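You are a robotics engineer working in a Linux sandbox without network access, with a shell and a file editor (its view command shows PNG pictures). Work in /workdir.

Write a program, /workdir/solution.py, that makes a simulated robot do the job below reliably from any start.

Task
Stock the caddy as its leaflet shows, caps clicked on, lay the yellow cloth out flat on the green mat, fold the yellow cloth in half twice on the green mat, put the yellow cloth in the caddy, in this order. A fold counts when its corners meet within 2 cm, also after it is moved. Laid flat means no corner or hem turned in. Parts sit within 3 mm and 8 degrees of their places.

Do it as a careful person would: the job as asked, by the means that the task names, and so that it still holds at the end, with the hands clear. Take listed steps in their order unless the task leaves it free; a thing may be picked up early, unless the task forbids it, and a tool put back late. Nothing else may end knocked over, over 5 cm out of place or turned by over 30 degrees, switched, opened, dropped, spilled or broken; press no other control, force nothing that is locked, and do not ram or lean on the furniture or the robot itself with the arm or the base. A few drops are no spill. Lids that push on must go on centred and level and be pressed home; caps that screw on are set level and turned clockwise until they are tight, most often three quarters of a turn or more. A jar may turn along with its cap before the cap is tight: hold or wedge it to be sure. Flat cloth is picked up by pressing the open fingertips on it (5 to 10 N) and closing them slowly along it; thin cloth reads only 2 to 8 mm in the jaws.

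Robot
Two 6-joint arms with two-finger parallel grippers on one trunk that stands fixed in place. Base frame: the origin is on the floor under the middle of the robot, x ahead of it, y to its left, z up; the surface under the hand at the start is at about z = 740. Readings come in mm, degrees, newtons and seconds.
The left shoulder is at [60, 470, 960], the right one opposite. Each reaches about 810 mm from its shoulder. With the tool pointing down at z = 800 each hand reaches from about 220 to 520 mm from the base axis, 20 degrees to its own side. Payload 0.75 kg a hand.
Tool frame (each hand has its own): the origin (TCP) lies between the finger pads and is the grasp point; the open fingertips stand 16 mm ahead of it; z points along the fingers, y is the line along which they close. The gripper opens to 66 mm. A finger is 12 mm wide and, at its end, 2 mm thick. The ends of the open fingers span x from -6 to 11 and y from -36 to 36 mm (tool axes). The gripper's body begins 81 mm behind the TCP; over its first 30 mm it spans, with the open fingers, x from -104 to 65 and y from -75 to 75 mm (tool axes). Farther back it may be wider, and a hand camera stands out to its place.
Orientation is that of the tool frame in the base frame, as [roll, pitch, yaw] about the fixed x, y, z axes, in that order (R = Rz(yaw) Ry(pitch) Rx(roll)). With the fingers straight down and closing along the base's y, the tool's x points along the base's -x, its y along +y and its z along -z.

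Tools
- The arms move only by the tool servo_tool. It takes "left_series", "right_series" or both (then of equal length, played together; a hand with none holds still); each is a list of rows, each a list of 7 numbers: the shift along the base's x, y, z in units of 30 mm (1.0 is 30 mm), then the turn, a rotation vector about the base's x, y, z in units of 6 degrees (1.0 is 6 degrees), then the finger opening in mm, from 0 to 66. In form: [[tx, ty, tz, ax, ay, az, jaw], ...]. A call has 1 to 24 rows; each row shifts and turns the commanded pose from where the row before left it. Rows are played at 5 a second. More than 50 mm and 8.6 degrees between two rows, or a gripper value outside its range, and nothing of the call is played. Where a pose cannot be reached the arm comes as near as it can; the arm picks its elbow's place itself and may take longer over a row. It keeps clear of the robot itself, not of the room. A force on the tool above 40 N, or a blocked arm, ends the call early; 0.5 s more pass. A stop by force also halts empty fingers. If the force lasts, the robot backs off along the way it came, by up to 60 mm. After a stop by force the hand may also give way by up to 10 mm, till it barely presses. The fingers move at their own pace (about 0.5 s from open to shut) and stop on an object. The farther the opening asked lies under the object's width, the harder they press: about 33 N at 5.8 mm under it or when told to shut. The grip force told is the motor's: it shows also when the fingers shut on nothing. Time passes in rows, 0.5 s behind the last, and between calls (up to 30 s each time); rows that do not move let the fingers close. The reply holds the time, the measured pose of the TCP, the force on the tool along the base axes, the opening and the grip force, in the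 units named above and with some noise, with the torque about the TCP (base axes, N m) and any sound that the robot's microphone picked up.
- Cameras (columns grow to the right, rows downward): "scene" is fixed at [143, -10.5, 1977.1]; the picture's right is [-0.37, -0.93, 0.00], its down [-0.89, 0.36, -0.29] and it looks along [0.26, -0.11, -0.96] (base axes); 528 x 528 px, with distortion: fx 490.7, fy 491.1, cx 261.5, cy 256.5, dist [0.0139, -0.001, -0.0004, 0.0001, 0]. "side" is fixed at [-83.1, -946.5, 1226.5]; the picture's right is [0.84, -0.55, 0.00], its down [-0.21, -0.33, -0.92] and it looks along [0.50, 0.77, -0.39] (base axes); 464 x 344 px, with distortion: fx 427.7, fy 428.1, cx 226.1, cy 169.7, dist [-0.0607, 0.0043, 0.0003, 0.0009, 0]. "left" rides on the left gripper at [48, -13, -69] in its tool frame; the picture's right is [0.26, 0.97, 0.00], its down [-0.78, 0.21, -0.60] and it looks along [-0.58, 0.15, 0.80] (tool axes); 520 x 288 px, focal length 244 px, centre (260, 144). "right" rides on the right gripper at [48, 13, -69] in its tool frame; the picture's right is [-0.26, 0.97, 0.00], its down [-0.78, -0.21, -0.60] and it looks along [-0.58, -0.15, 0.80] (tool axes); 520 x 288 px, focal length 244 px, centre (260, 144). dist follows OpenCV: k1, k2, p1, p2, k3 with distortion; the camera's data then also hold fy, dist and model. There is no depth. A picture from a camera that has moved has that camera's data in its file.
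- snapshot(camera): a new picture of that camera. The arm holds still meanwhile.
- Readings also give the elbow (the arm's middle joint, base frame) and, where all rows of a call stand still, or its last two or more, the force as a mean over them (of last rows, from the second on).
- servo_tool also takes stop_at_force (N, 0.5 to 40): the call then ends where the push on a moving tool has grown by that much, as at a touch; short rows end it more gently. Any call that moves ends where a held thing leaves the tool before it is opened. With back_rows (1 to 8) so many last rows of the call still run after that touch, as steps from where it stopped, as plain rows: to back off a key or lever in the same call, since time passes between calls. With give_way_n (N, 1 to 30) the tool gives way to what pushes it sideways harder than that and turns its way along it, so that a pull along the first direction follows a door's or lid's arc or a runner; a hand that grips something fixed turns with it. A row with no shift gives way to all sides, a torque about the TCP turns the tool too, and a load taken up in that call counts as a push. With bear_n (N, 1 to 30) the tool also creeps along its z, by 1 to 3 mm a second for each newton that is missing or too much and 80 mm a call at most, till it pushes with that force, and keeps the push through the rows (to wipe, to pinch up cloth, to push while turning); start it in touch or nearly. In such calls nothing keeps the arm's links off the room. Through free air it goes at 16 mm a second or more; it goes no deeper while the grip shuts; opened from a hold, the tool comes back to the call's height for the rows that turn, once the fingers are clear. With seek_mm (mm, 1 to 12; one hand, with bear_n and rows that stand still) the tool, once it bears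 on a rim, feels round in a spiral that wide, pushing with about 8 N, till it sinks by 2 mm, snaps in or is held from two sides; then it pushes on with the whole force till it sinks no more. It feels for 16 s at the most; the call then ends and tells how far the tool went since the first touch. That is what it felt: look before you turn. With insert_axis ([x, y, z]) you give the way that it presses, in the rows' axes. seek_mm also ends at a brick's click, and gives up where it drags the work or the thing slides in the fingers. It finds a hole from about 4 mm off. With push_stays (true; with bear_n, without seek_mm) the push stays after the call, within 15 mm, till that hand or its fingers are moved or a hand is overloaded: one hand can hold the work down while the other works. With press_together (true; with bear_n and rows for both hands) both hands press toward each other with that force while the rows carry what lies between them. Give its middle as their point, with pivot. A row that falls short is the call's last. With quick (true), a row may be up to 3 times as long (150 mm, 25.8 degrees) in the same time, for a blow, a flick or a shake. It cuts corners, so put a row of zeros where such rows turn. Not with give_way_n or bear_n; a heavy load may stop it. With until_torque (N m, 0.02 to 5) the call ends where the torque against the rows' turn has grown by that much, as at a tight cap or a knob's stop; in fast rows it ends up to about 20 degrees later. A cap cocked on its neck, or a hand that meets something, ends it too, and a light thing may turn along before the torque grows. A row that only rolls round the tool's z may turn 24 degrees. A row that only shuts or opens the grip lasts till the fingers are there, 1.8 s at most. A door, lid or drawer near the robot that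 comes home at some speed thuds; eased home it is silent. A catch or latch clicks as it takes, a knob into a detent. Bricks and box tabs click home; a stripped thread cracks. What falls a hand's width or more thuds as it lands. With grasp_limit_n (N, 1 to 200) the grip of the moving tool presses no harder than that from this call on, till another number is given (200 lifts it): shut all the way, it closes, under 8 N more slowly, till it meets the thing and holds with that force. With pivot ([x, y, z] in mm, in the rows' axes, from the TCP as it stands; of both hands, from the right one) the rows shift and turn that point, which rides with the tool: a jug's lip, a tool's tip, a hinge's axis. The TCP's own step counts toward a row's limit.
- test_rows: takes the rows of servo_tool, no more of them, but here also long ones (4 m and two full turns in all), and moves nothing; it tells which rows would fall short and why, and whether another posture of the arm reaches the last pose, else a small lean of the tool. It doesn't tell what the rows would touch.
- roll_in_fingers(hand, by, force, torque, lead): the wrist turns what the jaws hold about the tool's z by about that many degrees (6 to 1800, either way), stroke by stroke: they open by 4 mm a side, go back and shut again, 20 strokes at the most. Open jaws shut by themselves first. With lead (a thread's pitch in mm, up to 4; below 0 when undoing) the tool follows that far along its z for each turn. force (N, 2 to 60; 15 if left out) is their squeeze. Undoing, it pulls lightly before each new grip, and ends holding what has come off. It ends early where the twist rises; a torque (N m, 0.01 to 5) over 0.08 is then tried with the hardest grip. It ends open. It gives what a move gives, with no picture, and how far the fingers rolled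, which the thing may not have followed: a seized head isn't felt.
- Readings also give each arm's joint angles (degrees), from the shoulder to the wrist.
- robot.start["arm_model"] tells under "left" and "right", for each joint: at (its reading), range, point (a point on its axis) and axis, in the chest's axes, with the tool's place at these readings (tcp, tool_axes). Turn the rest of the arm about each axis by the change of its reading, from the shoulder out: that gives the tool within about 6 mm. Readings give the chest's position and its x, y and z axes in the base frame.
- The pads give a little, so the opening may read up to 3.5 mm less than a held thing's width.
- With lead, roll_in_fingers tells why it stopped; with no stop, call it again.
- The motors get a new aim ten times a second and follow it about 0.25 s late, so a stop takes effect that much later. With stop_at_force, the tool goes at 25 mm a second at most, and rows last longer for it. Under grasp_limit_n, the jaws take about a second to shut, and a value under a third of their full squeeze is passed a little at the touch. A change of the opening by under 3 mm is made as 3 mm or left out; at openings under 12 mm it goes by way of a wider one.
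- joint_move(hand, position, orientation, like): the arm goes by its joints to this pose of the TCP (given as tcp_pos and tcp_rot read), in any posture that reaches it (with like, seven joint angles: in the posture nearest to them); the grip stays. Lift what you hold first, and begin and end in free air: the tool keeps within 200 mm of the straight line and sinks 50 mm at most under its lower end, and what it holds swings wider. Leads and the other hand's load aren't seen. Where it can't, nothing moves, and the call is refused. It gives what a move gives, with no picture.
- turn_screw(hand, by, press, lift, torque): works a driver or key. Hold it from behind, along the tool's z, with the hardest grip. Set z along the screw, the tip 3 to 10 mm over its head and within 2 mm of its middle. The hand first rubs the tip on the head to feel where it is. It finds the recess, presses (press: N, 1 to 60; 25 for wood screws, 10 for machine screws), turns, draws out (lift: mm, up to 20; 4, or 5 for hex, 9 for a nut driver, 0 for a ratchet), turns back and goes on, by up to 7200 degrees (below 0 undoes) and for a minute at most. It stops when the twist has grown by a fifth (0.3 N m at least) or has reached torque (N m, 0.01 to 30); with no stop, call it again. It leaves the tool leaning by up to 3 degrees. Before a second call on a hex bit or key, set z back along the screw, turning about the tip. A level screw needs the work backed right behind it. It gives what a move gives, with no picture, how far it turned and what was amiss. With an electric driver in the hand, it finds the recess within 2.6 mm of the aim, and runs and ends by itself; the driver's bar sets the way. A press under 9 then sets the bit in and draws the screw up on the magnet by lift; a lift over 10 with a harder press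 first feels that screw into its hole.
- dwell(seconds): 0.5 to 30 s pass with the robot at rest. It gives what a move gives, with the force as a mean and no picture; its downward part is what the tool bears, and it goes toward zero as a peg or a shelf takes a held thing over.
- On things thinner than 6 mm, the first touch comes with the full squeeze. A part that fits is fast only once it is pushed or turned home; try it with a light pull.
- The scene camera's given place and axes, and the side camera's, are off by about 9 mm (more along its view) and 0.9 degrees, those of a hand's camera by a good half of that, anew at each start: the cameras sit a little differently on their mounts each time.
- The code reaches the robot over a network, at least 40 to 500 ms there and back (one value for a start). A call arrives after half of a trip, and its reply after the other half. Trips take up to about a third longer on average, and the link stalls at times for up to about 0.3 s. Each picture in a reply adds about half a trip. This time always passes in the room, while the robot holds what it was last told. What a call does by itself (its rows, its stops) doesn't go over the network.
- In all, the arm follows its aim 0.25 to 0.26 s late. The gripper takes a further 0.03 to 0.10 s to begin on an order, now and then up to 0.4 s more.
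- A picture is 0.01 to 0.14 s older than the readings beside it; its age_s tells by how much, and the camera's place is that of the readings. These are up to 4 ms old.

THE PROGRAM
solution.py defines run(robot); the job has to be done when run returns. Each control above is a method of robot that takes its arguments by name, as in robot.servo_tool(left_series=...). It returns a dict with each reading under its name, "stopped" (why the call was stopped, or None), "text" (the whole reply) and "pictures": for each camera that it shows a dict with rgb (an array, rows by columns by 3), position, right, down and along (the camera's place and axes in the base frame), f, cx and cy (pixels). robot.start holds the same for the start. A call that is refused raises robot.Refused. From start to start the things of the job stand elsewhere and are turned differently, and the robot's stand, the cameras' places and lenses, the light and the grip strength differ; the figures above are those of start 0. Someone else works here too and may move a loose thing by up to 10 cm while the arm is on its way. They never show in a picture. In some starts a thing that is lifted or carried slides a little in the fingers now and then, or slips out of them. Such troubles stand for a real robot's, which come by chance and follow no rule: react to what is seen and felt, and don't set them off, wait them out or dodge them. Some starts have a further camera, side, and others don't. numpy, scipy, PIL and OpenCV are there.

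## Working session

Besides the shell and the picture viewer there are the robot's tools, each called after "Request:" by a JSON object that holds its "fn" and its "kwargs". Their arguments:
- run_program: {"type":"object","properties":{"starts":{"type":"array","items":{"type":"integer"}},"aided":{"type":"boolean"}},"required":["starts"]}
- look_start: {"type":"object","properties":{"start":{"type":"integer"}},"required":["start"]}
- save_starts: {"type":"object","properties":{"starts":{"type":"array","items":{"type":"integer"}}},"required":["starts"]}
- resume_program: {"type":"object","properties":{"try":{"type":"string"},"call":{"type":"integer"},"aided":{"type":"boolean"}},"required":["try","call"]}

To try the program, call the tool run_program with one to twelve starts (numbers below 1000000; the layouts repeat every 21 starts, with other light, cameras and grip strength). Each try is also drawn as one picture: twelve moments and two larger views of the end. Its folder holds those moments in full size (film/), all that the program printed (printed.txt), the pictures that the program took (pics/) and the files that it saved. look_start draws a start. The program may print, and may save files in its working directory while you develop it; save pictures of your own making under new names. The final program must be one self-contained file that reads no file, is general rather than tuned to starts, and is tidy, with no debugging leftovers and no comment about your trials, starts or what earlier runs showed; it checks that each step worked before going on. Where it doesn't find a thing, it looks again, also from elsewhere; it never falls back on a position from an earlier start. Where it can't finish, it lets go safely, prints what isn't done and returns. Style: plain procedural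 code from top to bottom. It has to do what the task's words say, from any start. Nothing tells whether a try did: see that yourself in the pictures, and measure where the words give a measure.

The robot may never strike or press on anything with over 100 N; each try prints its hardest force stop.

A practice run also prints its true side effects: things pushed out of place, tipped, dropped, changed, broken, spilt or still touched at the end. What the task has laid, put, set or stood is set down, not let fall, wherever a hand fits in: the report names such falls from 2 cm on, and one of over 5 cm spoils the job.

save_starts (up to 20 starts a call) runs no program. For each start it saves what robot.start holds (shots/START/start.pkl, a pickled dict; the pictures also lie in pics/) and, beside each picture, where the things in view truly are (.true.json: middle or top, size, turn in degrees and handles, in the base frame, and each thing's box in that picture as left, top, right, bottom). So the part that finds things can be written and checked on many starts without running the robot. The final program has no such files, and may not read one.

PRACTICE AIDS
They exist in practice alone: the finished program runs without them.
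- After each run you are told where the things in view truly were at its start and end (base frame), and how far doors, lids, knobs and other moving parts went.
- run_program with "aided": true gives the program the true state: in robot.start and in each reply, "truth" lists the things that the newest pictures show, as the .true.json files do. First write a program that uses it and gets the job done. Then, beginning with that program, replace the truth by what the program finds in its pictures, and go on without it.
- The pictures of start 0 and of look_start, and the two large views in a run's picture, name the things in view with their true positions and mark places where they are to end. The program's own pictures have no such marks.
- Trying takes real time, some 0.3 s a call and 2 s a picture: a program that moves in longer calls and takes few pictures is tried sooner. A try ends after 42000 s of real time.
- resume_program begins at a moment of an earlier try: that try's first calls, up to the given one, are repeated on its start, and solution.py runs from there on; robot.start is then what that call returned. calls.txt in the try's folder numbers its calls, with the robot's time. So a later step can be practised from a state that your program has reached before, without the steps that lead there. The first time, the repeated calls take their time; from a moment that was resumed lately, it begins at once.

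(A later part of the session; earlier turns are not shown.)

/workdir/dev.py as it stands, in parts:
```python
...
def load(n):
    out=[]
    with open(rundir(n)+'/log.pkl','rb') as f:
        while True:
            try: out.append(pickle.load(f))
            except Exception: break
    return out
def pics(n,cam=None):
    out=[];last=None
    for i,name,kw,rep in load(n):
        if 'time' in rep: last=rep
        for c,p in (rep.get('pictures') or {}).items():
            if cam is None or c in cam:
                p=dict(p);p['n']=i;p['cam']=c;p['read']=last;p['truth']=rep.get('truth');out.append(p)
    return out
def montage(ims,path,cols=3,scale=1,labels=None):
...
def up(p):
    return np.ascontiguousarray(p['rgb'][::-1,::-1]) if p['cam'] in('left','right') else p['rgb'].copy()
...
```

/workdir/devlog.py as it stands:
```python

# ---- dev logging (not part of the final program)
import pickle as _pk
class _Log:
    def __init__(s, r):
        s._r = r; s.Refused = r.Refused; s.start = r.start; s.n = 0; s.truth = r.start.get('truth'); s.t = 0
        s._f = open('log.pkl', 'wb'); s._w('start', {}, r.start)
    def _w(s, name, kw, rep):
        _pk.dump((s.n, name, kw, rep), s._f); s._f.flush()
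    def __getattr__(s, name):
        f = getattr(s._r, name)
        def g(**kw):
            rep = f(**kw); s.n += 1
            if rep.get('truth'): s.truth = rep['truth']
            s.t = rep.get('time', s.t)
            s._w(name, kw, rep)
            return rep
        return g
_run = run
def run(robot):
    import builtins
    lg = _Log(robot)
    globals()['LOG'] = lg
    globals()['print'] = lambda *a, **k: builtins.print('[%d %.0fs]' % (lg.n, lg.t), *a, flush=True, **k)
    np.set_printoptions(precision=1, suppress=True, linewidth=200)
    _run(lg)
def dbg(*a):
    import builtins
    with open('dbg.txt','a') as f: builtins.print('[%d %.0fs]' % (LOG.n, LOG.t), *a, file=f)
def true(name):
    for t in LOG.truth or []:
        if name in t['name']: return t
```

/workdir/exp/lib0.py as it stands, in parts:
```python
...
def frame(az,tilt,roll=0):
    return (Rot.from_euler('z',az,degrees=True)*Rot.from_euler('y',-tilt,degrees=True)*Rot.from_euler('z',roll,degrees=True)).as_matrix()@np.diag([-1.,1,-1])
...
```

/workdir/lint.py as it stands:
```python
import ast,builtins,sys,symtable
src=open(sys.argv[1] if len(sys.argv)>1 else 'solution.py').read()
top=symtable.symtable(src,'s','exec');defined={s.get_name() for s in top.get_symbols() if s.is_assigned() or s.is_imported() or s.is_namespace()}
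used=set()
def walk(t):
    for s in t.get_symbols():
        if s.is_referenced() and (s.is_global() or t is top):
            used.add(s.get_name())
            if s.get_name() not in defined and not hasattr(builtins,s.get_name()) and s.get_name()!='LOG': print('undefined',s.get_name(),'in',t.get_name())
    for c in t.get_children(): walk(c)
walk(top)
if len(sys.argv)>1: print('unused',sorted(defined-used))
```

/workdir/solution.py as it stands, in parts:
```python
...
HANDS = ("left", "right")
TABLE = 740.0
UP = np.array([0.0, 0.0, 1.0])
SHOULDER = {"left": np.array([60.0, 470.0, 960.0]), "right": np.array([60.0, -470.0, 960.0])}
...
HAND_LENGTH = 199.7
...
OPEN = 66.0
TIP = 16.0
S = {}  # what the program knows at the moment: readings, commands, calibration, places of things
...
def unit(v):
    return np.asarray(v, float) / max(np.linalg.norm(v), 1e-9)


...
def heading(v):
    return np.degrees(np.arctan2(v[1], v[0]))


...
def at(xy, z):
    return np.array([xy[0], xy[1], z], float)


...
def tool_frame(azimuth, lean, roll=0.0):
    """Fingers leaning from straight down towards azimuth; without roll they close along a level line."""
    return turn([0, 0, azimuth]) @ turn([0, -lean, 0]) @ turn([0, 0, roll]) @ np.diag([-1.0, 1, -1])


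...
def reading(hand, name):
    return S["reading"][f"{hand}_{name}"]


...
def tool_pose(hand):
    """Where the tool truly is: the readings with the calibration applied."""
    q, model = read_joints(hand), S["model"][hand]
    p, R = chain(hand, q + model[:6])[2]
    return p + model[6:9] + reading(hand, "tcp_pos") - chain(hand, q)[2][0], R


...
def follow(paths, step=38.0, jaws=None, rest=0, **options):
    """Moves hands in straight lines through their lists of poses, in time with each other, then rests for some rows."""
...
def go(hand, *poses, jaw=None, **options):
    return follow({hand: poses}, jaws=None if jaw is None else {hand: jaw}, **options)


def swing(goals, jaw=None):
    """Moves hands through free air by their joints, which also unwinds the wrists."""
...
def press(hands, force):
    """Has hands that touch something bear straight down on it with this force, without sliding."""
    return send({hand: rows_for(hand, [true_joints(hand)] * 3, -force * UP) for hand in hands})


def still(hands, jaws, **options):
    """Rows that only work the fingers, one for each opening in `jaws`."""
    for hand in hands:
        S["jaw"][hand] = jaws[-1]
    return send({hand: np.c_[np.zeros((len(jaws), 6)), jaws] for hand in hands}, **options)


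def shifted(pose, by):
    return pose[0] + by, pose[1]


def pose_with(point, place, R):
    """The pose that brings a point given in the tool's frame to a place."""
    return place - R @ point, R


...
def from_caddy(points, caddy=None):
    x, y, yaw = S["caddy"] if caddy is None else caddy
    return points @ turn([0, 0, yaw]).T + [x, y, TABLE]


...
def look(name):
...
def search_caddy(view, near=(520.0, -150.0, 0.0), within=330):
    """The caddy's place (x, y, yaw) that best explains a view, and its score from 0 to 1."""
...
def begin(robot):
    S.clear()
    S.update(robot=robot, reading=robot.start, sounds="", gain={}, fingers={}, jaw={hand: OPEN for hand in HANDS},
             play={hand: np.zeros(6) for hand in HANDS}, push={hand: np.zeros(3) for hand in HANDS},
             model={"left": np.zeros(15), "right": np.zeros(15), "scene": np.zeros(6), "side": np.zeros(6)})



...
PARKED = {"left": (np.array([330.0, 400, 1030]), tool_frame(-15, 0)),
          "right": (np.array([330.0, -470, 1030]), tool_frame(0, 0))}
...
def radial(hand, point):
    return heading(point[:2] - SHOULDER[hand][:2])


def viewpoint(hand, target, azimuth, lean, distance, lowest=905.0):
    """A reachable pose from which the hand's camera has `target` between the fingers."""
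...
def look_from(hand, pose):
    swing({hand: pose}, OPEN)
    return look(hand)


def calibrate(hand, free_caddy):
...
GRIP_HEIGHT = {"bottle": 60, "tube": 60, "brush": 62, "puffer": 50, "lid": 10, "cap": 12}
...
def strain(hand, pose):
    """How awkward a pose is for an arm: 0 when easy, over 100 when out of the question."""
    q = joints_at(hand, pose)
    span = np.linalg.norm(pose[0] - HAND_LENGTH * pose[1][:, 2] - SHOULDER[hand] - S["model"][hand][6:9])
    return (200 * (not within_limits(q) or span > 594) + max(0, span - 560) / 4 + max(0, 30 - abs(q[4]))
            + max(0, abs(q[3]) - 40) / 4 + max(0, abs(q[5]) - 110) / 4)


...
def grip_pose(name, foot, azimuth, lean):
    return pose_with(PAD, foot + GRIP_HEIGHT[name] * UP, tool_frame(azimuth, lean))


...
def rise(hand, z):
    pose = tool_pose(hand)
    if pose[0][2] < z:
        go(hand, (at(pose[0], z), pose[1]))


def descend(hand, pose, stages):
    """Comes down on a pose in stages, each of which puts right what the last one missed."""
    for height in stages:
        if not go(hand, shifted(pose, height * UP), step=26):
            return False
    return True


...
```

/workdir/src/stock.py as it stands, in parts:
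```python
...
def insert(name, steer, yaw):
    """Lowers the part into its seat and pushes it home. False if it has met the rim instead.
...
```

View /workdir/start0/pics/000_scene.png

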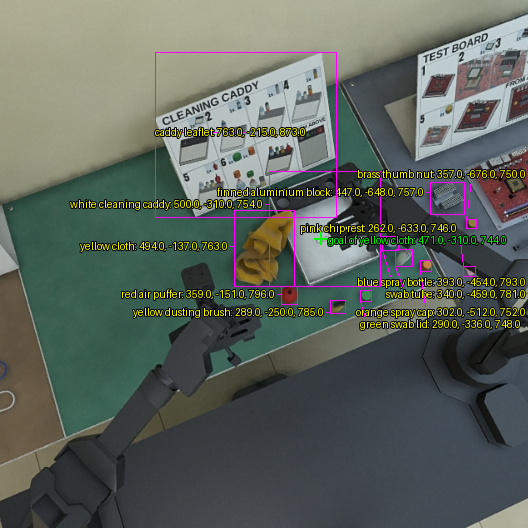

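```bash
cd /workdir && cat exp/e1.py exp/e2.py; ls runs/002_start0 runs/003_start1 runs/004_start6; head -c 3000 runs/004_start6/dbg.txt; python3 - <<'E'
import json
for s in range(20):
    d=json.load(open(f'shots/{s}/pics/000_scene.true.json'))
    c=[t for t in d['things'] if 'cloth' in t['name']]
    k=[t for t in d['things'] if 'white cleaning' in t['name']]
    l=[t for t in d['things'] if 'caddy leaflet' in t['name']]
    print(s,k[0]['centre'][:2] if k else None,c[0]['centre'] if c else None,c[0]['own_corners'] if c else None,c[0]['lies_open'] if c else None)
E
```

```text
def run(robot):
    init(robot)
    c=np.array(true('white cleaning caddy')['centre'])
    y=c[1]
    move('left',[330,330,1000],frame(-20,0))
    for p,az,t in [((400,y,1000),0,0),((450,y,920),0,0),((450,y,920),30,0),((450,y-30,920),-30,0),((520,y,860),0,0),((540,y+30,830),20,10),((540,y-30,830),10,10),((560,y,880),20,20),((560,y,850),20,35),((520,y+50,900),40,20),((480,y,1000),20,-20),((560,y,950),10,45),((430,y+100,960),-30,0)]:
        move('right',p,frame(az,t));show('right');snap('right')
    for j in (40,20,0):
        move('right',jaw=j,hold=2);show('right');snap('right')
    move('right',[300,-450,1050],frame(0,0),jaw=66)
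    for p,az,t in [((380,y+220,1000),-60,0),((440,y+200,950),-60,15),((480,y+200,900),-50,30),((350,y+200,950),-30,10),((450,y+250,900),-90,20)]:
        move('left',p,frame(az,t));show('left');snap('left')
    snap('scene')
def run(robot):
    init(robot)
    snap('scene');c=cloth('start')
    move('right',[330,-330,1050],frame(30,0))
    p=np.array(c['centre']);p[2]=757
    R=aim('left',p);move('left',p+[0,0,150],R);move('left',p+[0,0,5],step=20);move('left',jaw=0,hold=3);show('left');cloth('grasp')
    move('left',p+[0,0,200],aim('left',p+[0,0,200]),step=30)
    H=np.array([420,150,1130.]);move('left',H,aim('left',H,30),hold=5);show('left');c=cloth('hang')
    move('right',[330,-150,950],frame(55,50));snap('right');snap('side');snap('scene');c=cloth('hang')
    k=np.array(c['own_corners']);lo=k[k[:,2].argmin()]
    R=frame(60,90,0);g=lo+[0,0,20]
    move('right',g-R[:,2]*70,R);snap('right');move('right',S['right'][0]+g-pose('right')[0],step=20);snap('right');move('right',jaw=0,hold=3);show('right');cloth('tip')
    move('left',jaw=66,hold=3);move('left',[300,400,1100],frame(-30,0))
    H=np.array([400,-80,1190.]);move('right',H,aim('right',H,50),hold=5);show('right');cloth('hang2')
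    move('left',[330,150,930],frame(-60,45));snap('left');snap('side');snap('scene');cloth('hang2')
    move('left',[600,170,930],frame(-110,45));snap('left');
    move('left',[300,400,1100],frame(-30,0))
    H=np.array([420,100,1190.]);move('right',H,aim('right',H,50),hold=3);cloth('pre')
    H=np.array([420,100,1100.]);move('right',H,aim('right',H,50),step=25)
    H=np.array([350,-120,770.]);move('right',H,aim('right',H,10),step=25);show('right');cloth('laid');move('right',jaw=66,hold=3)
    move('right',[330,-330,1050],frame(30,0));snap('scene');snap('side');cloth('end')
    move('left',[380,100,1000],frame(-60,-10));snap('left')
runs/002_start0:
calls.txt
film
film.png
pics
printed.txt
solution.py

runs/003_start1:
calls.txt
film
film.png
log.pkl
pics
printed.txt
solution.py

runs/004_start6:
calls.txt
dbg.txt
film
film.png
log.pkl
pics
printed.txt
solution.py
[1 0s] start cloth [506.0, 65.0, 756.0] [[463.0, 108.0, 741.0], [424.0, 38.0, 754.0], [586.0, -8.0, 741.0], [534.0, 128.0, 742.0]] 0.29 793.0
[5 8s]  left [508.8  70.  766.6] err [2.8 5.  4.6] [-0.9  0.4  0.2] F [-0.1, 1.7, 6.8] w 7.2 21.8
[5 8s] grasp cloth [503.0, 63.0, 755.0] [[463.0, 108.0, 741.0], [418.0, 27.0, 753.0], [582.0, -15.0, 741.0], [508.0, 109.0, 765.0]] 0.25 789.0
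[7 13s]  left [ 422.  147. 1125.] err [ 2. -3. -5.] [ 0.2  1.6 -0.6] F [9.4, -9.6, 5.7] w 6.0 18.1
[7 13s] hang cloth [420.0, 138.0, 1083.0] [[406.0, 200.0, 986.0], [363.0, 84.0, 1038.0], [430.0, 107.0, 1002.0], [432.0, 170.0, 1071.0]] 0.18 1152.0
[11 15s] hang cloth [420.0, 138.0, 1083.0] [[407.0, 200.0, 986.0], [367.0, 82.0, 1038.0], [430.0, 107.0, 1002.0], [432.0, 170.0, 1072.0]] 0.18 1152.0
[12 18s] stopped None
[12 18s] right hand out of reach, approached as far as the arm can row 5 (row 5: joint 4, 6 at its end (1 is at the shoulder); short by 43.0 mm and 6.0 degrees)
[14 19s] stopped None
[14 19s] right hand out of reach, approached as far as the arm can row 3 (row 3: joint 4, 6 at its end (1 is at the shoulder); short by 10.0 mm and 1.0 degrees)
[16 21s]  right [370.4  59.4 985.2] err [ 0.3  0.3 -0.4] [-0.3  0.1  0. ] F [3.5, -11.2, 2.5] w 0.0 25.1
[16 21s] tip cloth [420.0, 138.0, 1084.0] [[406.0, 200.0, 987.0], [367.0, 82.0, 1039.0], [429.0, 107.0, 1003.0], [432.0, 171.0, 1072.0]] 0.18 1153.0
[19 26s] stopped None
[19 26s] right hand out of reach, approached as far as the arm can row 2 (row 2: the arm can't take that pose from this posture; short by 23.0 mm and 2.0 degrees)
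[19 26s]  right [ 376.3   28.9 1021.2] err [0. 0. 0.] [0. 0. 0.] F [2.3, 2.3, -6.2] w 0.0 25.9
[19 26s] hang2 cloth [431.0, 139.0, 751.0] [[376.0, 211.0, 743.0], [350.0, 51.0, 741.0], [458.0, 121.0, 741.0], [569.0, 222.0, 742.0]] 0.47 782.0
[23 28s] hang2 cloth [431.0, 139.0, 751.0] [[376.0, 211.0, 743.0], [350.0, 51.0, 741.0], [458.0, 121.0, 741.0], [569.0, 222.0, 742.0]] 0.47 782.0
[24 31s] stopped None
[24 31s] left hand out of reach, approached as far as the arm can row 7 (row 7: the arm is stretched; short by 16.0 mm and 3.0 degrees)
[27 36s] stopped None
[27 36s] right hand out of reach, approached as far as the arm can row 3 (row 3: joint 4, 6 at its end (1 is at the shoulder); short by 28.0 mm and 1.0 degrees)
[27 36s] pre cloth [431.0, 139.0, 751.0] [[376.0, 211.0, 743.0], [350.0, 51.0, 741.0], [458.0, 121.0, 741.0], [569.0, 222.0, 742.0]] 0.47 782.0
[28 37s] stopped None
[28 37s] right hand out of reach, approached as far as the arm can row 1 (row 1: joint 4, 6 at its end (1 is at the shoulder); short by 12.0 mm and 4.0 degrees)
[29 39s] stopped None
[29 39s] right hand out of reach, approached as far as the arm can row 8 (row 8: joint 4, 6 at its end (1 is at the shoulder); short by 12.0 mm and 2.0 degrees)
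[29 39s]  right [373.4 -16.1 946.3] err [0. 0. 0.] [0. 0. 0.] F [4.1, 9.4, -1.3] w 0.0 25.9
[29 39s] laid cloth [431.0, 139.0, 751.0] [[376.0, 211.0, 743.0], [350.0, 51.0, 741.0 [500.0, -310.0] [494.0, -137.0, 763.0] [[464.0, -95.0, 741.0], [408.0, -142.0, 764.0], [572.0, -219.0, 768.0], [532.0, -92.0, 741.0]] 0.22
1 [500.0, -260.0] [509.0, -32.0, 756.0] [[458.0, 3.0, 741.0], [438.0, -77.0, 749.0], [621.0, -75.0, 741.0], [522.0, 33.0, 741.0]] 0.27
2 [500.0, -210.0] [538.0, 10.0, 758.0] [[502.0, 43.0, 741.0], [480.0, -34.0, 747.0], [645.0, -58.0, 741.0], [556.0, 65.0, 741.0]] 0.24
3 [550.0, -260.0] [565.0, 8.0, 758.0] [[520.0, 42.0, 741.0], [475.0, -22.0, 754.0], [668.0, -53.0, 741.0], [560.0, 66.0, 755.0]] 0.27
4 [500.0, -260.0] [511.0, -10.0, 758.0] [[455.0, 13.0, 743.0], [451.0, -64.0, 746.0], [619.0, -69.0, 741.0], [525.0, 52.0, 741.0]] 0.24
5 [500.0, -260.0] [481.0, 24.0, 758.0] [[432.0, 59.0, 741.0], [399.0, -10.0, 747.0], [594.0, -38.0, 741.0], [481.0, 83.0, 748.0]] 0.28
6 [500.0, -260.0] [506.0, 65.0, 756.0] [[463.0, 108.0, 741.0], [424.0, 38.0, 754.0], [586.0, -8.0, 741.0], [534.0, 128.0, 742.0]] 0.29
7 [500.0, -260.0] [488.0, 7.0, 757.0] [[452.0, 72.0, 741.0], [431.0, -51.0, 750.0], [536.0, -79.0, 741.0], [547.0, 57.0, 741.0]] 0.3
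8 [500.0, -260.0] [438.0, 36.0, 756.0] [[408.0, 76.0, 741.0], [354.0, 34.0, 748.0], [512.0, -73.0, 741.0], [478.0, 84.0, 746.0]] 0.26
9 [500.0, -260.0] [485.0, -70.0, 756.0] [[438.0, -37.0, 741.0], [412.0, -108.0, 745.0], [594.0, -115.0, 741.0], [481.0, 3.0, 743.0]] 0.28
10 [500.0, -260.0] [424.0, 20.0, 758.0] [[393.0, 67.0, 741.0], [338.0, 8.0, 763.0], [504.0, -44.0, 741.0], [445.0, 79.0, 744.0]] 0.26
11 [500.0, -160.0] [474.0, 16.0, 760.0] [[421.0, 87.0, 741.0], [416.0, -20.0, 741.0], [573.0, -9.0, 741.0], [467.0, 85.0, 751.0]] 0.26
12 [500.0, -260.0] [445.0, 11.0, 755.0] [[409.0, 76.0, 741.0], [324.0, 26.0, 748.0], [550.0, -56.0, 741.0], [471.0, 78.0, 741.0]] 0.32
13 [500.0, -260.0] [426.0, 8.0, 758.0] [[401.0, 60.0, 741.0], [340.0, 4.0, 748.0], [508.0, -81.0, 741.0], [476.0, 65.0, 763.0]] 0.27
14 [500.0, -260.0] [555.0, -43.0, 755.0] [[517.0, -2.0, 741.0], [476.0, -64.0, 754.0], [645.0, -127.0, 741.0], [594.0, 7.0, 743.0]] 0.26
15 [500.0, -260.0] [495.0, -28.0, 756.0] [[451.0, 11.0, 741.0], [421.0, -64.0, 752.0], [611.0, -95.0, 741.0], [497.0, 40.0, 741.0]] 0.27
16 [500.0, -260.0] [491.0, -20.0, 756.0] [[432.0, 7.0, 741.0], [425.0, -73.0, 742.0], [623.0, -31.0, 741.0], [476.0, 47.0, 742.0]] 0.28
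17 [500.0, -260.0] [541.0, -8.0, 756.0] [[520.0, 46.0, 741.0], [460.0, -7.0, 749.0], [606.0, -111.0, 741.0], [586.0, 41.0, 741.0]] 0.27
18 [500.0, -310.0] [546.0, -69.0, 759.0] [[502.0, -43.0, 741.0], [471.0, -113.0, 748.0], [657.0, -108.0, 741.0], [576.0, 3.0, 759.0]] 0.24
19 [500.0, -310.0] [522.0, -70.0, 758.0] [[470.0, -35.0, 741.0], [451.0, -103.0, 776.0], [628.0, -155.0, 741.0], [537.0, -12.0, 767.0]] 0.23
```

```bash
cd /workdir && python3 - <<'E'
from dev import *
ims=[];lab=[]
for r in ('011_start0','011_start2','011_start3','011_start9','011_start10','011_start11','011_start13','011_start17','010_start5'):
    P=pics('runs/'+r,['left'])
    p=P[5] if len(P)>5 else P[-1]
    ims.append(up(p));lab.append(r+' %d'%p['n'])
montage(ims,'v/a.jpg',3,1.25,lab)
E
```

```text
(no output)
```

View /workdir/v/a.jpg

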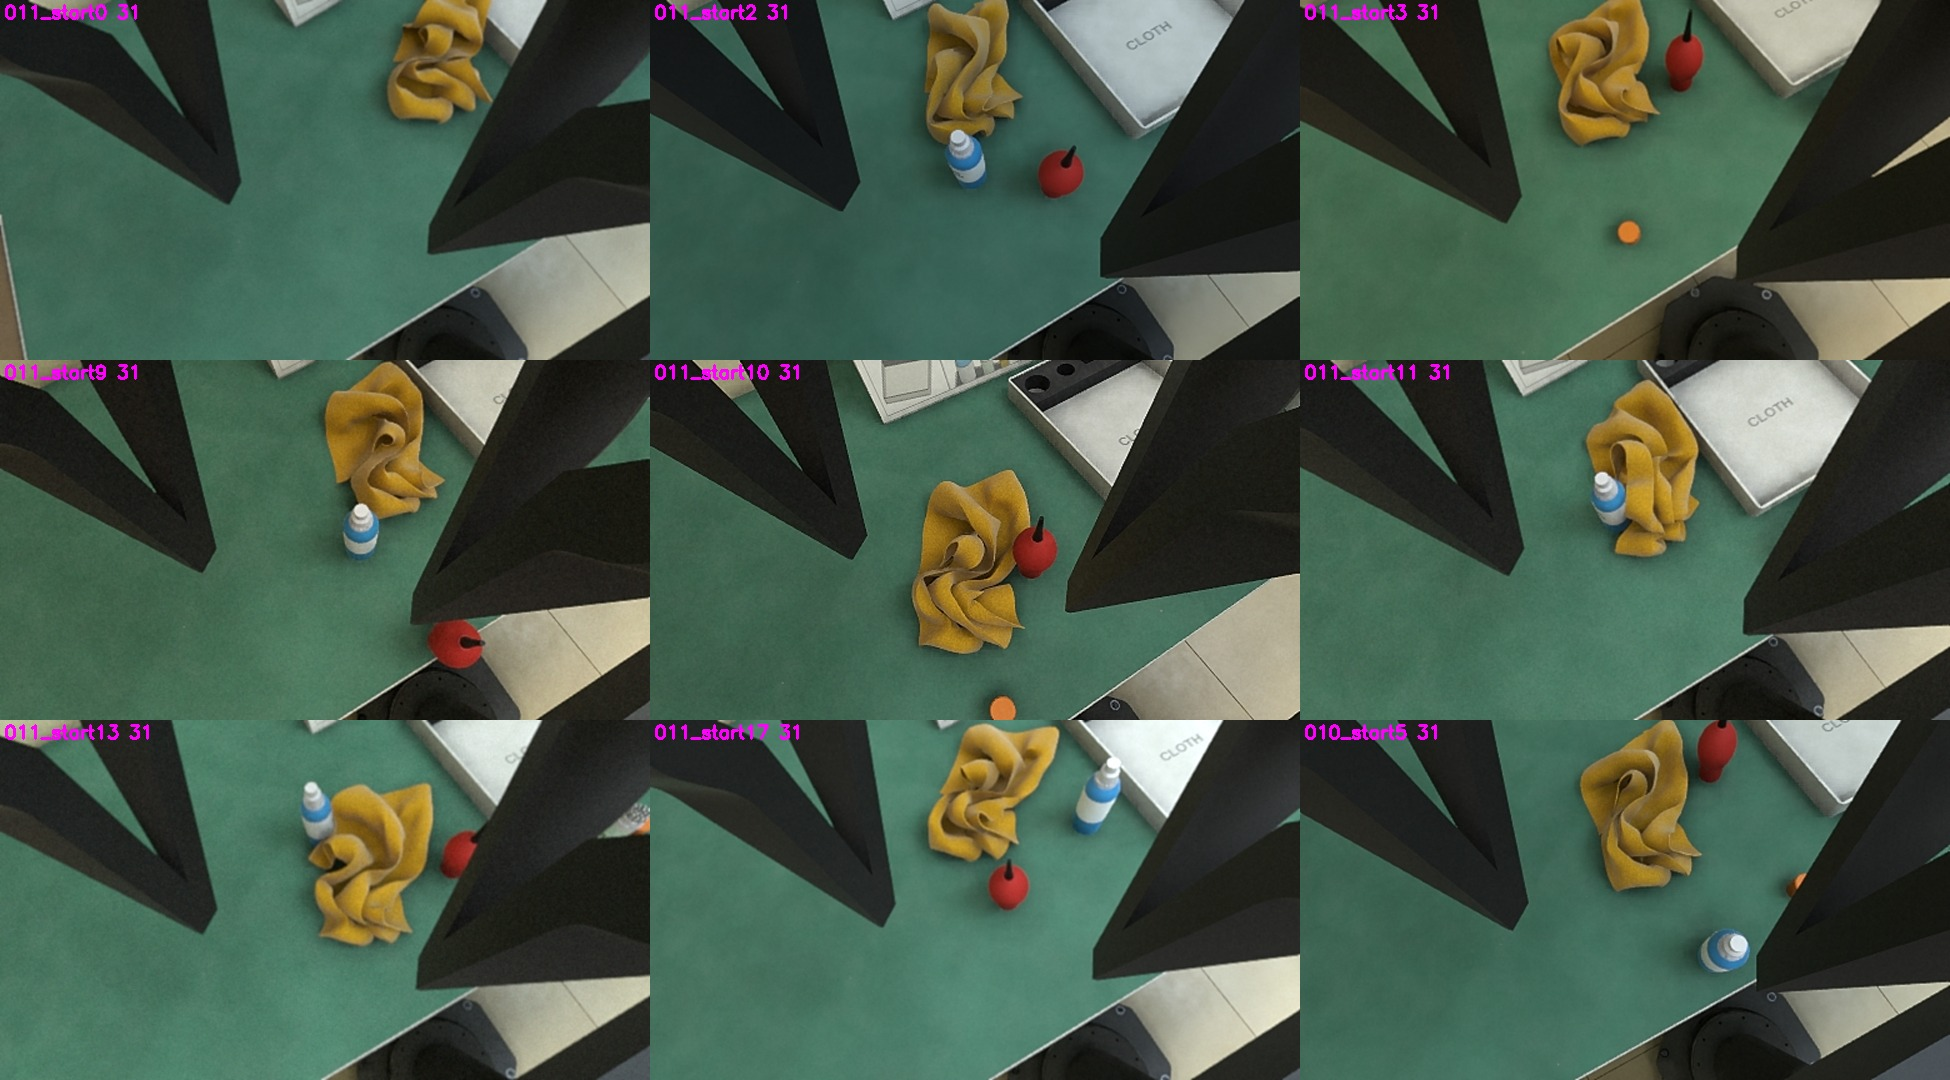

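```bash
cd /workdir && cat b.sh build.py; python3 - <<'E'
import json,glob
for s in range(20):
    T={}
    for f in glob.glob(f'shots/{s}/pics/*.true.json'):
        for t in json.load(open(f))['things']: T[t['name']]=t
    cy=T['white cleaning caddy']['centre'][1]
    print(s,cy,[(n.split()[-1],int(t['centre'][0]),int(t['centre'][1])) for n,t in T.items() if any(k in n for k in('spray','swab','dusting','puffer')) and t['centre'][1]>cy+110], T['caddy leaflet']['centre'][:2])
E
python3 - <<'E'
import sys;sys.path.insert(0,'/workdir')
from dev import *
P=pics('/workdir/runs/011_start10',['left'])
Q=pics('/workdir/runs/011_start13',['left'])
montage([up(P[5])[80:250,180:340],up(Q[5])[35:205,225:385]],'/workdir/v/a.jpg',2,4)
E
```

```text
#!/bin/sh
# b.sh exp/x.py : library + experiment -> solution.py
cd /workdir; L=""; for m in kin cam motion calib survey parts stock cloth fold; do [ -f src/$m.py ] && L="$L src/$m.py"; done
python3 build.py $L "$@"
python3 lint.py
import sys
s=''.join(open(f).read()+'\n' for f in sys.argv[1:])+open('/workdir/devlog.py').read()
compile(s,'solution.py','exec')
open('/workdir/solution.py','w').write(s)
0 -310.0 [('puffer', 359, -151)] [763.0, -215.0]Traceback (most recent call last):
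  File "<stdin>", line 7, in <module>
KeyError: 'caddy leaflet'
```

View /workdir/v/a.jpg

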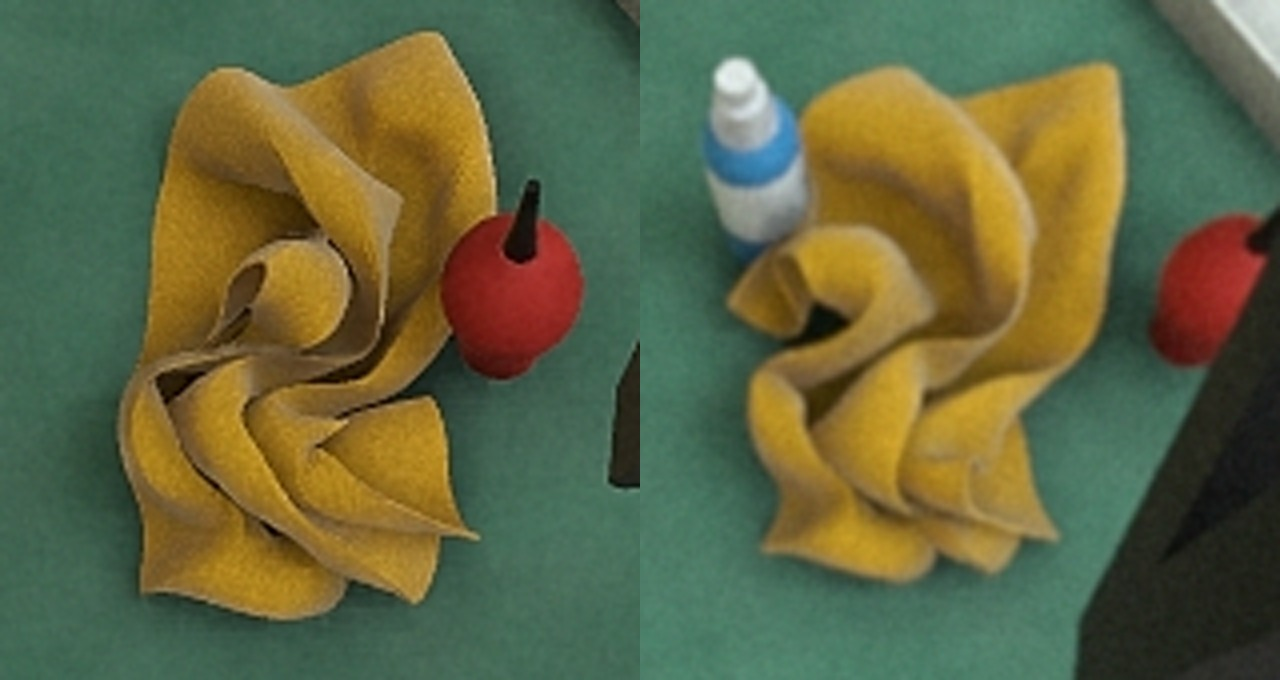

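```bash
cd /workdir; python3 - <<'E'
import json,glob
for s in range(20):
    T={}
    for f in glob.glob(f'shots/{s}/pics/*.true.json'):
        for t in json.load(open(f))['things']: T[t['name']]=t
    cy=T['white cleaning caddy']['centre'][1]
    lf=[t for n,t in T.items() if 'leaflet' in n and 'caddy' in n]
    oth=[(n,t['centre'][:2]) for n,t in T.items() if 'centre' in t and t['centre'][1]>cy+300 and t['centre'][1]<cy+900 and 'cloth' not in n and not any(k in n for k in('spray','swab','dusting','puffer'))]
    print(s,cy,[(n.split()[-1],int(t['centre'][0]),int(t['centre'][1])) for n,t in T.items() if any(k in n for k in('spray','swab','dusting','puffer')) and t['centre'][1]>cy+110], lf[0]['centre'][:2] if lf else None, T['green mat']['top'][:2], oth[:3])
E
```

```text
0 -310.0 [('puffer', 359, -151)] [763.0, -215.0] [575.0, -34.0] []
1 -260.0 [('puffer', 404, 41), ('cap', 329, -28), ('lid', 328, -149)] None [574.0, 16.0] []
2 -210.0 [('bottle', 427, 68), ('puffer', 368, -4)] None [574.0, 65.0] []
3 -260.0 [('puffer', 504, -71), ('cap', 372, 80)] None [624.0, 15.0] []
4 -260.0 [('puffer', 411, -2), ('cap', 307, -137), ('lid', 477, -122)] None [574.0, 15.0] []
5 -260.0 [('bottle', 294, 38), ('puffer', 491, -79), ('cap', 314, -79)] None [574.0, 15.0] []
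6 -260.0 [('puffer', 394, -41), ('lid', 361, -104)] [764.0, -210.0] [574.0, 15.0] []
7 -260.0 [('puffer', 358, 7)] None [574.0, 15.0] []
8 -260.0 [('puffer', 422, -72)] None [574.0, 16.0] []
9 -260.0 [('bottle', 396, 22), ('puffer', 264, 6), ('cap', 295, -78)] None [574.0, 15.0] []
10 -260.0 [('puffer', 392, -38), ('cap', 290, 63)] None [574.0, 15.0] []
11 -160.0 [('bottle', 450, 74)] None [574.0, 115.0] []
12 -260.0 [('bottle', 410, -90), ('puffer', 365, -24)] [769.0, -133.0] [574.0, 15.0] []
13 -260.0 [('bottle', 504, 33), ('puffer', 382, -82)] [753.0, -246.0] [574.0, 15.0] []
14 -260.0 [('bottle', 425, 45), ('tube', 318, -75), ('puffer', 293, 7)] [766.0, -248.0] [574.0, 15.0] []
15 -260.0 [('puffer', 370, 14)] None [574.0, 15.0] []
16 -260.0 [('bottle', 402, 65), ('cap', 311, -95)] None [574.0, 15.0] []Traceback (most recent call last):
  File "<stdin>", line 9, in <module>
KeyError: 'green mat'
```

```bash
cd /workdir && cat > src/cloth.py <<'E'

# ---------------------------------------------------------------- handling the cloth

SIDE = 275.0


def fingertip(lean):
    """The point between the fingers' ends that touches the mat, in the tool's frame."""
    return np.array([5 + np.clip(lean / 3, -5, 5), 0, TIP])


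def tip_pose(place, azimuth, lean):
    return pose_with(fingertip(lean), np.asarray(place, float), tool_frame(azimuth, lean))


def tip_of(hand):
    p, R = tool_pose(hand)
    return p + R @ [5, 0, TIP]


def pinch(poses, opening=30, force=7, bear=True):
    """Presses the open fingertips on the cloth at these poses and closes them slowly along it."""
    for height in (30, 10, 1):
        follow({hand: [shifted(pose, height * UP)] for hand, pose in poses.items()}, step=26,
               jaws={hand: opening for hand in poses})
    closing = list(np.arange(opening - 4.5, 3, -4.5)) + [0, 0]
    if bear:
        still(poses, [opening] * 6 + closing, bear_n=force, insert_axis=[0, 0, -1], grasp_limit_n=200)
    else:
        press(poses, force)
        still(poses, closing, grasp_limit_n=200)
    dbg("pinch", [(h, tip_of(h) - poses[h][0] - poses[h][1] @ [5, 0, TIP], reading(h, "gripper_width"), reading(h, "contact_force")) for h in poses])
    follow({hand: [shifted(pose, 10 * UP)] for hand, pose in poses.items()})
E
cat > exp/cl.py <<'E'
NAMES=dict(bottle='blue spray bottle',tube='swab tube',brush='yellow dusting brush',puffer='red air puffer',cap='orange spray cap',lid='green swab lid')
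KNOWN={}
def true_off(name): return None
def remember():
    for t in LOG.truth or []: KNOWN[t['name']]=t
def W(p):
    return from_caddy(np.array(p,float)-at(KNOWN['c0'],TABLE))
def corners():
    remember(); return W(KNOWN['yellow cloth']['own_corners'])
def report(tag):
    remember(); c=KNOWN['yellow cloth']
    dbg(tag,np.array(c['own_corners']).astype(int).tolist(),c['lies_open'],c['top_z'],[reading(h,'gripper_width') for h in HANDS])
def quick_prepare(robot):
    begin(robot); S.update(feet={},seated=[]); remember()
    KNOWN['c0']=KNOWN['white cleaning caddy']['centre'][:2]
    swing(PARKED,OPEN); S['caddy']=search_caddy(look('scene'))[0]; remember()
    calibrate('right',1); remember(); swing({'right':PARKED['right']}); calibrate('left',0); remember(); swing({'left':PARKED['left']})
    k=0
    for n,full in NAMES.items():
        if full in KNOWN and KNOWN[full]['centre'][1]>KNOWN['c0'][1]+60:
            f=at(W(KNOWN[full]['centre']),TABLE); az=radial('right',f)
            lean=next(l for l in range(0,50,5) if strain('right',grip_pose(n,f,az,l))<100)
            g=grip_pose(n,f,az,lean); rise('right',900); swing({'right':(at(g[0],900),g[1])},OPEN); descend('right',g,(30,0)); still(['right'],[0]); rise('right',930)
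            swing({'right':(np.array([300+45*k,S['caddy'][1]-170,930.]),tool_frame(0,0))}); go('right',(np.array([300+45*k,S['caddy'][1]-170,TABLE+GRIP_HEIGHT[n]+14.]),tool_frame(0,0))); still(['right'],[OPEN]); k+=1
    rise('right',930); swing(PARKED,OPEN)
def lean_for(hand,places,az,least=0):
    return next((l for l in range(least,60,3) if all(strain(hand,tip_pose(p,az,l))<100 and np.linalg.norm(tip_pose(p,az,l)[0]-HAND_LENGTH*tool_frame(az,l)[:,2]-SHOULDER[hand])<585 for p in places)),45)
def shots():
    look('scene')
    if 'side' in LOG.start['pictures']: look('side')
def top(cy):
    swing(PARKED,OPEN); shots()
    look_from('left',viewpoint('left',np.array([430,cy,TABLE]),-45,-15,480)); swing({'left':PARKED['left']})
def release(hands,up=60):
    still(hands,[25]); follow({h:[shifted(tool_pose(h),up*UP)] for h in hands})
E
cat > exp/c1.py <<'E'
def run(robot):
    quick_prepare(robot)
    V={494:0,509:1,488:2,506:3}.get(int(LOG.start['truth'][[t['name'] for t in LOG.start['truth']].index('yellow cloth')]['centre'][0]),0)
    bear=V%2==0; cy=max(S['caddy'][1]+265,40)
    shots(); report('start'); c=corners(); mid=c.mean(0)
    # far corner by the right hand, near corner by the left
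    pts={'right':c[2],'left':c[1]}; poses={}
    for h,p in pts.items():
        p=at(p+18*unit(at(mid-p,0)),TABLE); az=radial(h,p); poses[h]=tip_pose(p,az,lean_for(h,[p],az,15))
    swing({h:shifted(p,120*UP) for h,p in poses.items()},30); look('left'); look('right')
    pinch(poses,bear=bear); report('pinched')
    follow({h:[shifted(p,290*UP)] for h,p in poses.items()}); shots(); report('lifted')
    AZ={'left':-35,'right':35}; sg={'left':1,'right':-1}
    def both(path,half,lean=25,**kw): follow({h:[tip_pose((x,cy+sg[h]*half,TABLE+z),AZ[h],lean) for x,z in path] for h in HANDS},**kw)
    both([(520,300)],95); shots(); report('up')
    for half in (105,112,118,124,130):
        both([(520,300)],half,rest=2); dbg('half',half,tip_of('left'),tip_of('right'),reading('left','contact_force'),reading('right','contact_force')); report('w')
        if tip_of('left')[1]-tip_of('right')[1]<2*half-7: break
    half-=7; shots(); look('left'); look('right')
    both([(560,290),(400,90),(340,25),(305,5)],half,step=25); shots(); report('laid')
    release(HANDS); report('released'); top(cy); report('flat')
    # first fold: far corners onto near ones
    c=corners(); o=np.argsort(c[:,0]); near=sorted(c[o[:2]],key=lambda p:-p[1]); far=sorted(c[o[2:]],key=lambda p:-p[1]); mid=c.mean(0)
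    src,dst=(far,near) if V<2 else (near,far)
    paths={};poses={}
    for h,a,b in zip(HANDS,src,dst):
        a=at(a+22*unit(at(mid-a,0)),TABLE); b=at(b+22*unit(at(mid-b,0)),TABLE); lean=lean_for(h,[a,b],AZ[h],15)
        poses[h]=tip_pose(a,AZ[h],lean)
        paths[h]=[tip_pose(a+(b-a)*s+z*UP,AZ[h],lean) for s,z in ((.1,50),(.3,95),(.5,110),(.75,80),(.92,35),(1,10))]
    swing({h:shifted(p,100*UP) for h,p in poses.items()},30); look('left'); look('right')
    pinch(poses,bear=bear); report('pinched'); look('left')
    follow({h:p[:3] for h,p in paths.items()},step=25); shots(); look('left'); report('mid')
    follow({h:p[3:] for h,p in paths.items()},step=25); shots(); look('left'); look('right'); report('over')
    release(HANDS); report('released'); top(cy); report('fold1')
    # second fold: left edge to the right, one hand
    c=corners(); o=np.argsort(c[:,1]); into=unit(at(mid-c.mean(0),0))
    a=at(c[o[2:]].mean(0),TABLE)+65*into; b=at(c[o[:2]].mean(0),TABLE)+65*into; d=unit(b-a); a=a+14*d; b=b-14*d
    az=heading(d) if V%2 else heading(d)+90; lean=lean_for('left',[a,b],az,5)
    pose=tip_pose(a,az,lean); swing({'left':shifted(pose,100*UP)},30); look('left')
    pinch({'left':pose},bear=bear); report('pinched')
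    path=[tip_pose(a+(b-a)*s+z*UP,az,lean) for s,z in ((.1,50),(.3,95),(.5,110),(.75,80),(.92,40),(1,18))]
    go('left',*path[:3],step=25); shots(); look('left'); report('mid')
    go('left',*path[3:],step=25); shots(); look('left'); report('over')
    release(['left']); top(cy); report('fold2')
E
cat > build.py <<'E'
import sys,pickle,base64
args=sys.argv[1:];extra=''
if '--resume' in args:
    i=args.index('--resume');run,n=args[i+1],int(args[i+2]);args=args[:i]
    st=None
    with open(f'/workdir/runs/{run}/state.pkl','rb') as f:
        while True:
            try: k,v=pickle.load(f)
            except EOFError: break
            if k<=n: st=v
    extra=f'\n_STATE={base64.b64encode(pickle.dumps(st))!r}\n'
s=''.join(open(f).read()+'\n' for f in args)+extra+open('/workdir/devlog.py').read()
compile(s,'solution.py','exec')
open('/workdir/solution.py','w').write(s)
E
python3 - <<'E'
s=open('/workdir/devlog.py').read()
s=s.replace("s._f = open('log.pkl', 'wb');","s._g = open('state.pkl', 'wb'); s._f = open('log.pkl', 'wb');")
s=s.replace("            s._w(name, kw, rep)\n            return rep","            s._w(name, kw, rep)\n            _pk.dump((s.n, ({k: v for k, v in S.items() if k not in ('robot', 'fingers', 'FIT', 'views')}, globals().get('KNOWN'))), s._g); s._g.flush()\n            return rep")
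s+='''def restore(robot):
    import base64
    st, known = _pk.loads(base64.b64decode(_STATE))
    S.clear(); S.update(st); S['robot'] = robot
    if 'time' in robot.start: S['reading'] = robot.start
    if known: KNOWN.update(known)
'''
open('/workdir/devlog.py','w').write(s)
E
./b.sh exp/cl.py exp/c1.py; for s in 0 1 6 7; do ls shots/$s/pics | grep -c side; done
```

```text
undefined cy in top
undefined _STATE in restore
3
3
3
3
```

Request:
{"fn": "run_program", "kwargs": {"starts": [15,1,7,6], "aided": true}}

```text
start 15: the program ran to its end; ended at 159 s after 116 calls; force stops 2, the hardest at 51 N; side effects: none; picture: runs/012_start15/film.png
truly, at the start (base frame, mm): blue spray bottle middle [283.0, -411.0, 793.0], turned 3.0 degrees; swab tube middle [311.0, -313.0, 781.0], turned 9.0 degrees; yellow dusting brush middle [306.0, -249.0, 785.0], turned -104.0 degrees; red air puffer middle [370.0, 14.0, 796.0], turned -150.0 degrees; orange spray cap middle [453.0, -416.0, 752.0], turned -160.0 degrees; green swab lid middle [318.0, -465.0, 748.0], turned 35.0 degrees; yellow cloth middle [495.0, -28.0, 756.0], its own corners [[451.0, 11.0, 741.0], [421.0, -64.0, 752.0], [611.0, -95.0, 741.0], [497.0, 40.0, 741.0]], 27% lying open; green mat top [574.0, 15.0, 740.0], turned -90.0 degrees; caddy top [471.0, -260.0, 744.0], turned -90.0 degrees; white cleaning caddy middle [500.0, -260.0, 754.0], turned -90.0 degrees
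truly, at the end (base frame, mm): blue spray bottle middle [271.0, -400.0, 795.0], turned 9.0 degrees; swab tube middle [311.0, -313.0, 781.0], turned 9.0 degrees; yellow dusting brush middle [306.0, -249.0, 785.0], turned -104.0 degrees; red air puffer middle [294.0, -434.0, 796.0], turned 153.0 degrees; orange spray cap middle [453.0, -416.0, 752.0], turned -160.0 degrees; green swab lid middle [318.0, -465.0, 748.0], turned 35.0 degrees; yellow cloth middle [437.0, 151.0, 752.0], its own corners [[493.0, 187.0, 744.0], [274.0, 164.0, 744.0], [519.0, 168.0, 741.0], [542.0, 94.0, 741.0]], 30% lying open; green mat top [574.0, 15.0, 740.0], turned -90.0 degrees; caddy top [471.0, -260.0, 744.0], turned -90.0 degrees; brass thumb nut middle [357.0, -570.0, 750.0], turned -90.0 degrees; burnt processor middle [262.0, -583.0, 755.0], turned -90.0 degrees; pink chip rest middle [262.0, -583.0, 746.0], turned -90.0 degrees; brass thumb nut middle [357.0, -626.0, 750.0], turned -90.0 degrees; finned aluminium block middle [447.0, -598.0, 757.0], turned -86.0 degrees; white cleaning caddy middle [500.0, -260.0, 754.0], turned -90.0 degrees; black clamp bar middle [257.0, -768.0, 744.0], turned -88.0 degrees

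start 1: the program ran to its end; ended at 204 s after 137 calls; force stops 1, the hardest at 40 N; side effects: none; picture: runs/012_start1/film.png
truly, at the start (base frame, mm): blue spray bottle middle [412.0, -444.0, 793.0], turned 9.0 degrees; swab tube middle [510.0, -413.0, 781.0], turned 136.0 degrees; yellow dusting brush middle [323.0, -205.0, 785.0], turned -73.0 degrees; red air puffer middle [404.0, 41.0, 796.0], turned -85.0 degrees; orange spray cap middle [329.0, -28.0, 752.0], turned -75.0 degrees; green swab lid middle [328.0, -149.0, 748.0], turned 165.0 degrees; yellow cloth middle [509.0, -32.0, 756.0], its own corners [[458.0, 3.0, 741.0], [438.0, -77.0, 749.0], [621.0, -75.0, 741.0], [522.0, 33.0, 741.0]], 27% lying open; green mat top [574.0, 16.0, 740.0], turned -90.0 degrees; caddy top [471.0, -260.0, 744.0], turned -90.0 degrees; white cleaning caddy middle [500.0, -260.0, 754.0], turned -90.0 degrees
truly, at the end (base frame, mm): blue spray bottle middle [481.0, -447.0, 757.0], turned 95.0 degrees; swab tube middle [518.0, -406.0, 781.0], turned 167.0 degrees; yellow dusting brush middle [323.0, -205.0, 785.0], turned -73.0 degrees; red air puffer middle [352.0, -372.0, 762.0], turned 102.0 degrees; orange spray cap middle [343.0, -428.0, 752.0], turned -136.0 degrees; green swab lid middle [399.0, -428.0, 748.0], turned 118.0 degrees; yellow cloth middle [376.0, 154.0, 753.0], its own corners [[345.0, 162.0, 741.0], [297.0, 115.0, 741.0], [487.0, 115.0, 741.0], [442.0, 209.0, 747.0]], 24% lying open; green mat top [574.0, 16.0, 740.0], turned -90.0 degrees; caddy top [472.0, -259.0, 744.0], turned -90.0 degrees; brass thumb nut middle [357.0, -570.0, 750.0], turned -90.0 degrees; burnt processor middle [262.0, -583.0, 755.0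], turned -90.0 degrees; brass thumb nut middle [357.0, -626.0, 750.0], turned -90.0 degrees; pink chip rest middle [262.0, -583.0, 746.0], turned -90.0 degrees; finned aluminium block middle [447.0, -598.0, 757.0], turned -86.0 degrees; white cleaning caddy middle [501.0, -259.0, 754.0], turned -90.0 degrees; black clamp bar middle [257.0, -768.0, 744.0], turned -88.0 degrees

start 7: the program ran to its end; ended at 140 s after 115 calls; force stops 1, the hardest at 40 N; side effects: none; picture: runs/012_start7/film.png
truly, at the start (base frame, mm): blue spray bottle middle [301.0, -373.0, 793.0], turned -42.0 degrees; swab tube middle [459.0, -466.0, 781.0], turned 52.0 degrees; yellow dusting brush middle [287.0, -252.0, 785.0], turned -85.0 degrees; red air puffer middle [358.0, 7.0, 796.0], turned 175.0 degrees; orange spray cap middle [387.0, -417.0, 752.0], turned 33.0 degrees; green swab lid middle [330.0, -227.0, 748.0], turned -19.0 degrees; yellow cloth middle [488.0, 7.0, 757.0], its own corners [[452.0, 72.0, 741.0], [431.0, -51.0, 750.0], [536.0, -79.0, 741.0], [547.0, 57.0, 741.0]], 30% lying open; green mat top [574.0, 15.0, 740.0], turned -90.0 degrees; caddy top [471.0, -260.0, 744.0], turned -90.0 degrees; white cleaning caddy middle [500.0, -260.0, 754.0], turned -90.0 degrees
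truly, at the end (base frame, mm): blue spray bottle middle [301.0, -373.0, 793.0], turned -42.0 degrees; swab tube middle [459.0, -466.0, 781.0], turned 52.0 degrees; yellow dusting brush middle [287.0, -252.0, 785.0], turned -85.0 degrees; red air puffer middle [292.0, -433.0, 796.0], turned 117.0 degrees; orange spray cap middle [387.0, -417.0, 752.0], turned 33.0 degrees; green swab lid middle [330.0, -227.0, 748.0], turned -19.0 degrees; yellow cloth middle [414.0, 169.0, 749.0], its own corners [[465.0, 174.0, 741.0], [250.0, 141.0, 738.0], [487.0, 203.0, 757.0], [535.0, 130.0, 741.0]], 38% lying open; green mat top [574.0, 15.0, 740.0], turned -90.0 degrees; caddy top [471.0, -260.0, 744.0], turned -90.0 degrees; brass thumb nut middle [357.0, -570.0, 750.0], turned -90.0 degrees; burnt processor middle [262.0, -583.0, 755.0], turned -90.0 degrees; pink chip rest middle [262.0, -583.0, 746.0], turned -90.0 degrees; brass thumb nut middle [357.0, -626.0, 750.0], turned -90.0 degrees; finned aluminium block middle [447.0, -598.0, 757.0], turned -86.0 degrees; white cleaning caddy middle [500.0, -260.0, 754.0], turned -90.0 degrees; black clamp bar middle [257.0, -768.0, 744.0], turned -88.0 degrees

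start 6: the program ran to its end; ended at 165 s after 131 calls; force stops 1, the hardest at 52 N; side effects: none; picture: runs/012_start6/film.png
truly, at the start (base frame, mm): blue spray bottle middle [288.0, -202.0, 793.0], turned -95.0 degrees; swab tube middle [374.0, -412.0, 781.0], turned -82.0 degrees; yellow dusting brush middle [292.0, -328.0, 785.0], turned -67.0 degrees; red air puffer middle [394.0, -41.0, 796.0], turned -152.0 degrees; orange spray cap middle [329.0, -424.0, 752.0], turned -143.0 degrees; green swab lid middle [361.0, -104.0, 748.0], turned 57.0 degrees; yellow cloth middle [506.0, 65.0, 756.0], its own corners [[463.0, 108.0, 741.0], [424.0, 38.0, 754.0], [586.0, -8.0, 741.0], [534.0, 128.0, 742.0]], 29% lying open; green mat top [574.0, 15.0, 740.0], turned -90.0 degrees; caddy top [471.0, -260.0, 744.0], turned -90.0 degrees; white cleaning caddy middle [500.0, -260.0, 754.0], turned -90.0 degrees; caddy leaflet middle [764.0, -210.0, 873.0], turned -95.0 degrees
truly, at the end (base frame, mm): blue spray bottle middle [288.0, -202.0, 793.0], turned -95.0 degrees; swab tube middle [374.0, -412.0, 781.0], turned -82.0 degrees; yellow dusting brush middle [292.0, -328.0, 785.0], turned -67.0 degrees; red air puffer middle [292.0, -429.0, 796.0], turned 154.0 degrees; orange spray cap middle [327.0, -423.0, 752.0], turned -148.0 degrees; green swab lid middle [346.0, -425.0, 753.0], turned 85.0 degrees; yellow cloth middle [536.0, 78.0, 757.0], its own corners [[444.0, 146.0, 742.0], [480.0, 37.0, 748.0], [582.0, -12.0, 741.0], [534.0, 125.0, 741.0]], 27% lying open; green mat top [574.0, 15.0, 740.0], turned -90.0 degrees; caddy top [471.0, -260.0, 744.0], turned -90.0 degrees; brass thumb nut middle [357.0, -570.0,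 750.0], turned -90.0 degrees; burnt processor middle [262.0, -583.0, 755.0], turned -90.0 degrees; pink chip rest middle [262.0, -583.0, 746.0], turned -90.0 degrees; brass thumb nut middle [357.0, -626.0, 750.0], turned -90.0 degrees; finned aluminium block middle [447.0, -598.0, 757.0], turned -86.0 degrees; white cleaning caddy middle [500.0, -260.0, 754.0], turned -90.0 degrees; black clamp bar middle [257.0, -768.0, 744.0], turned -88.0 degrees
```

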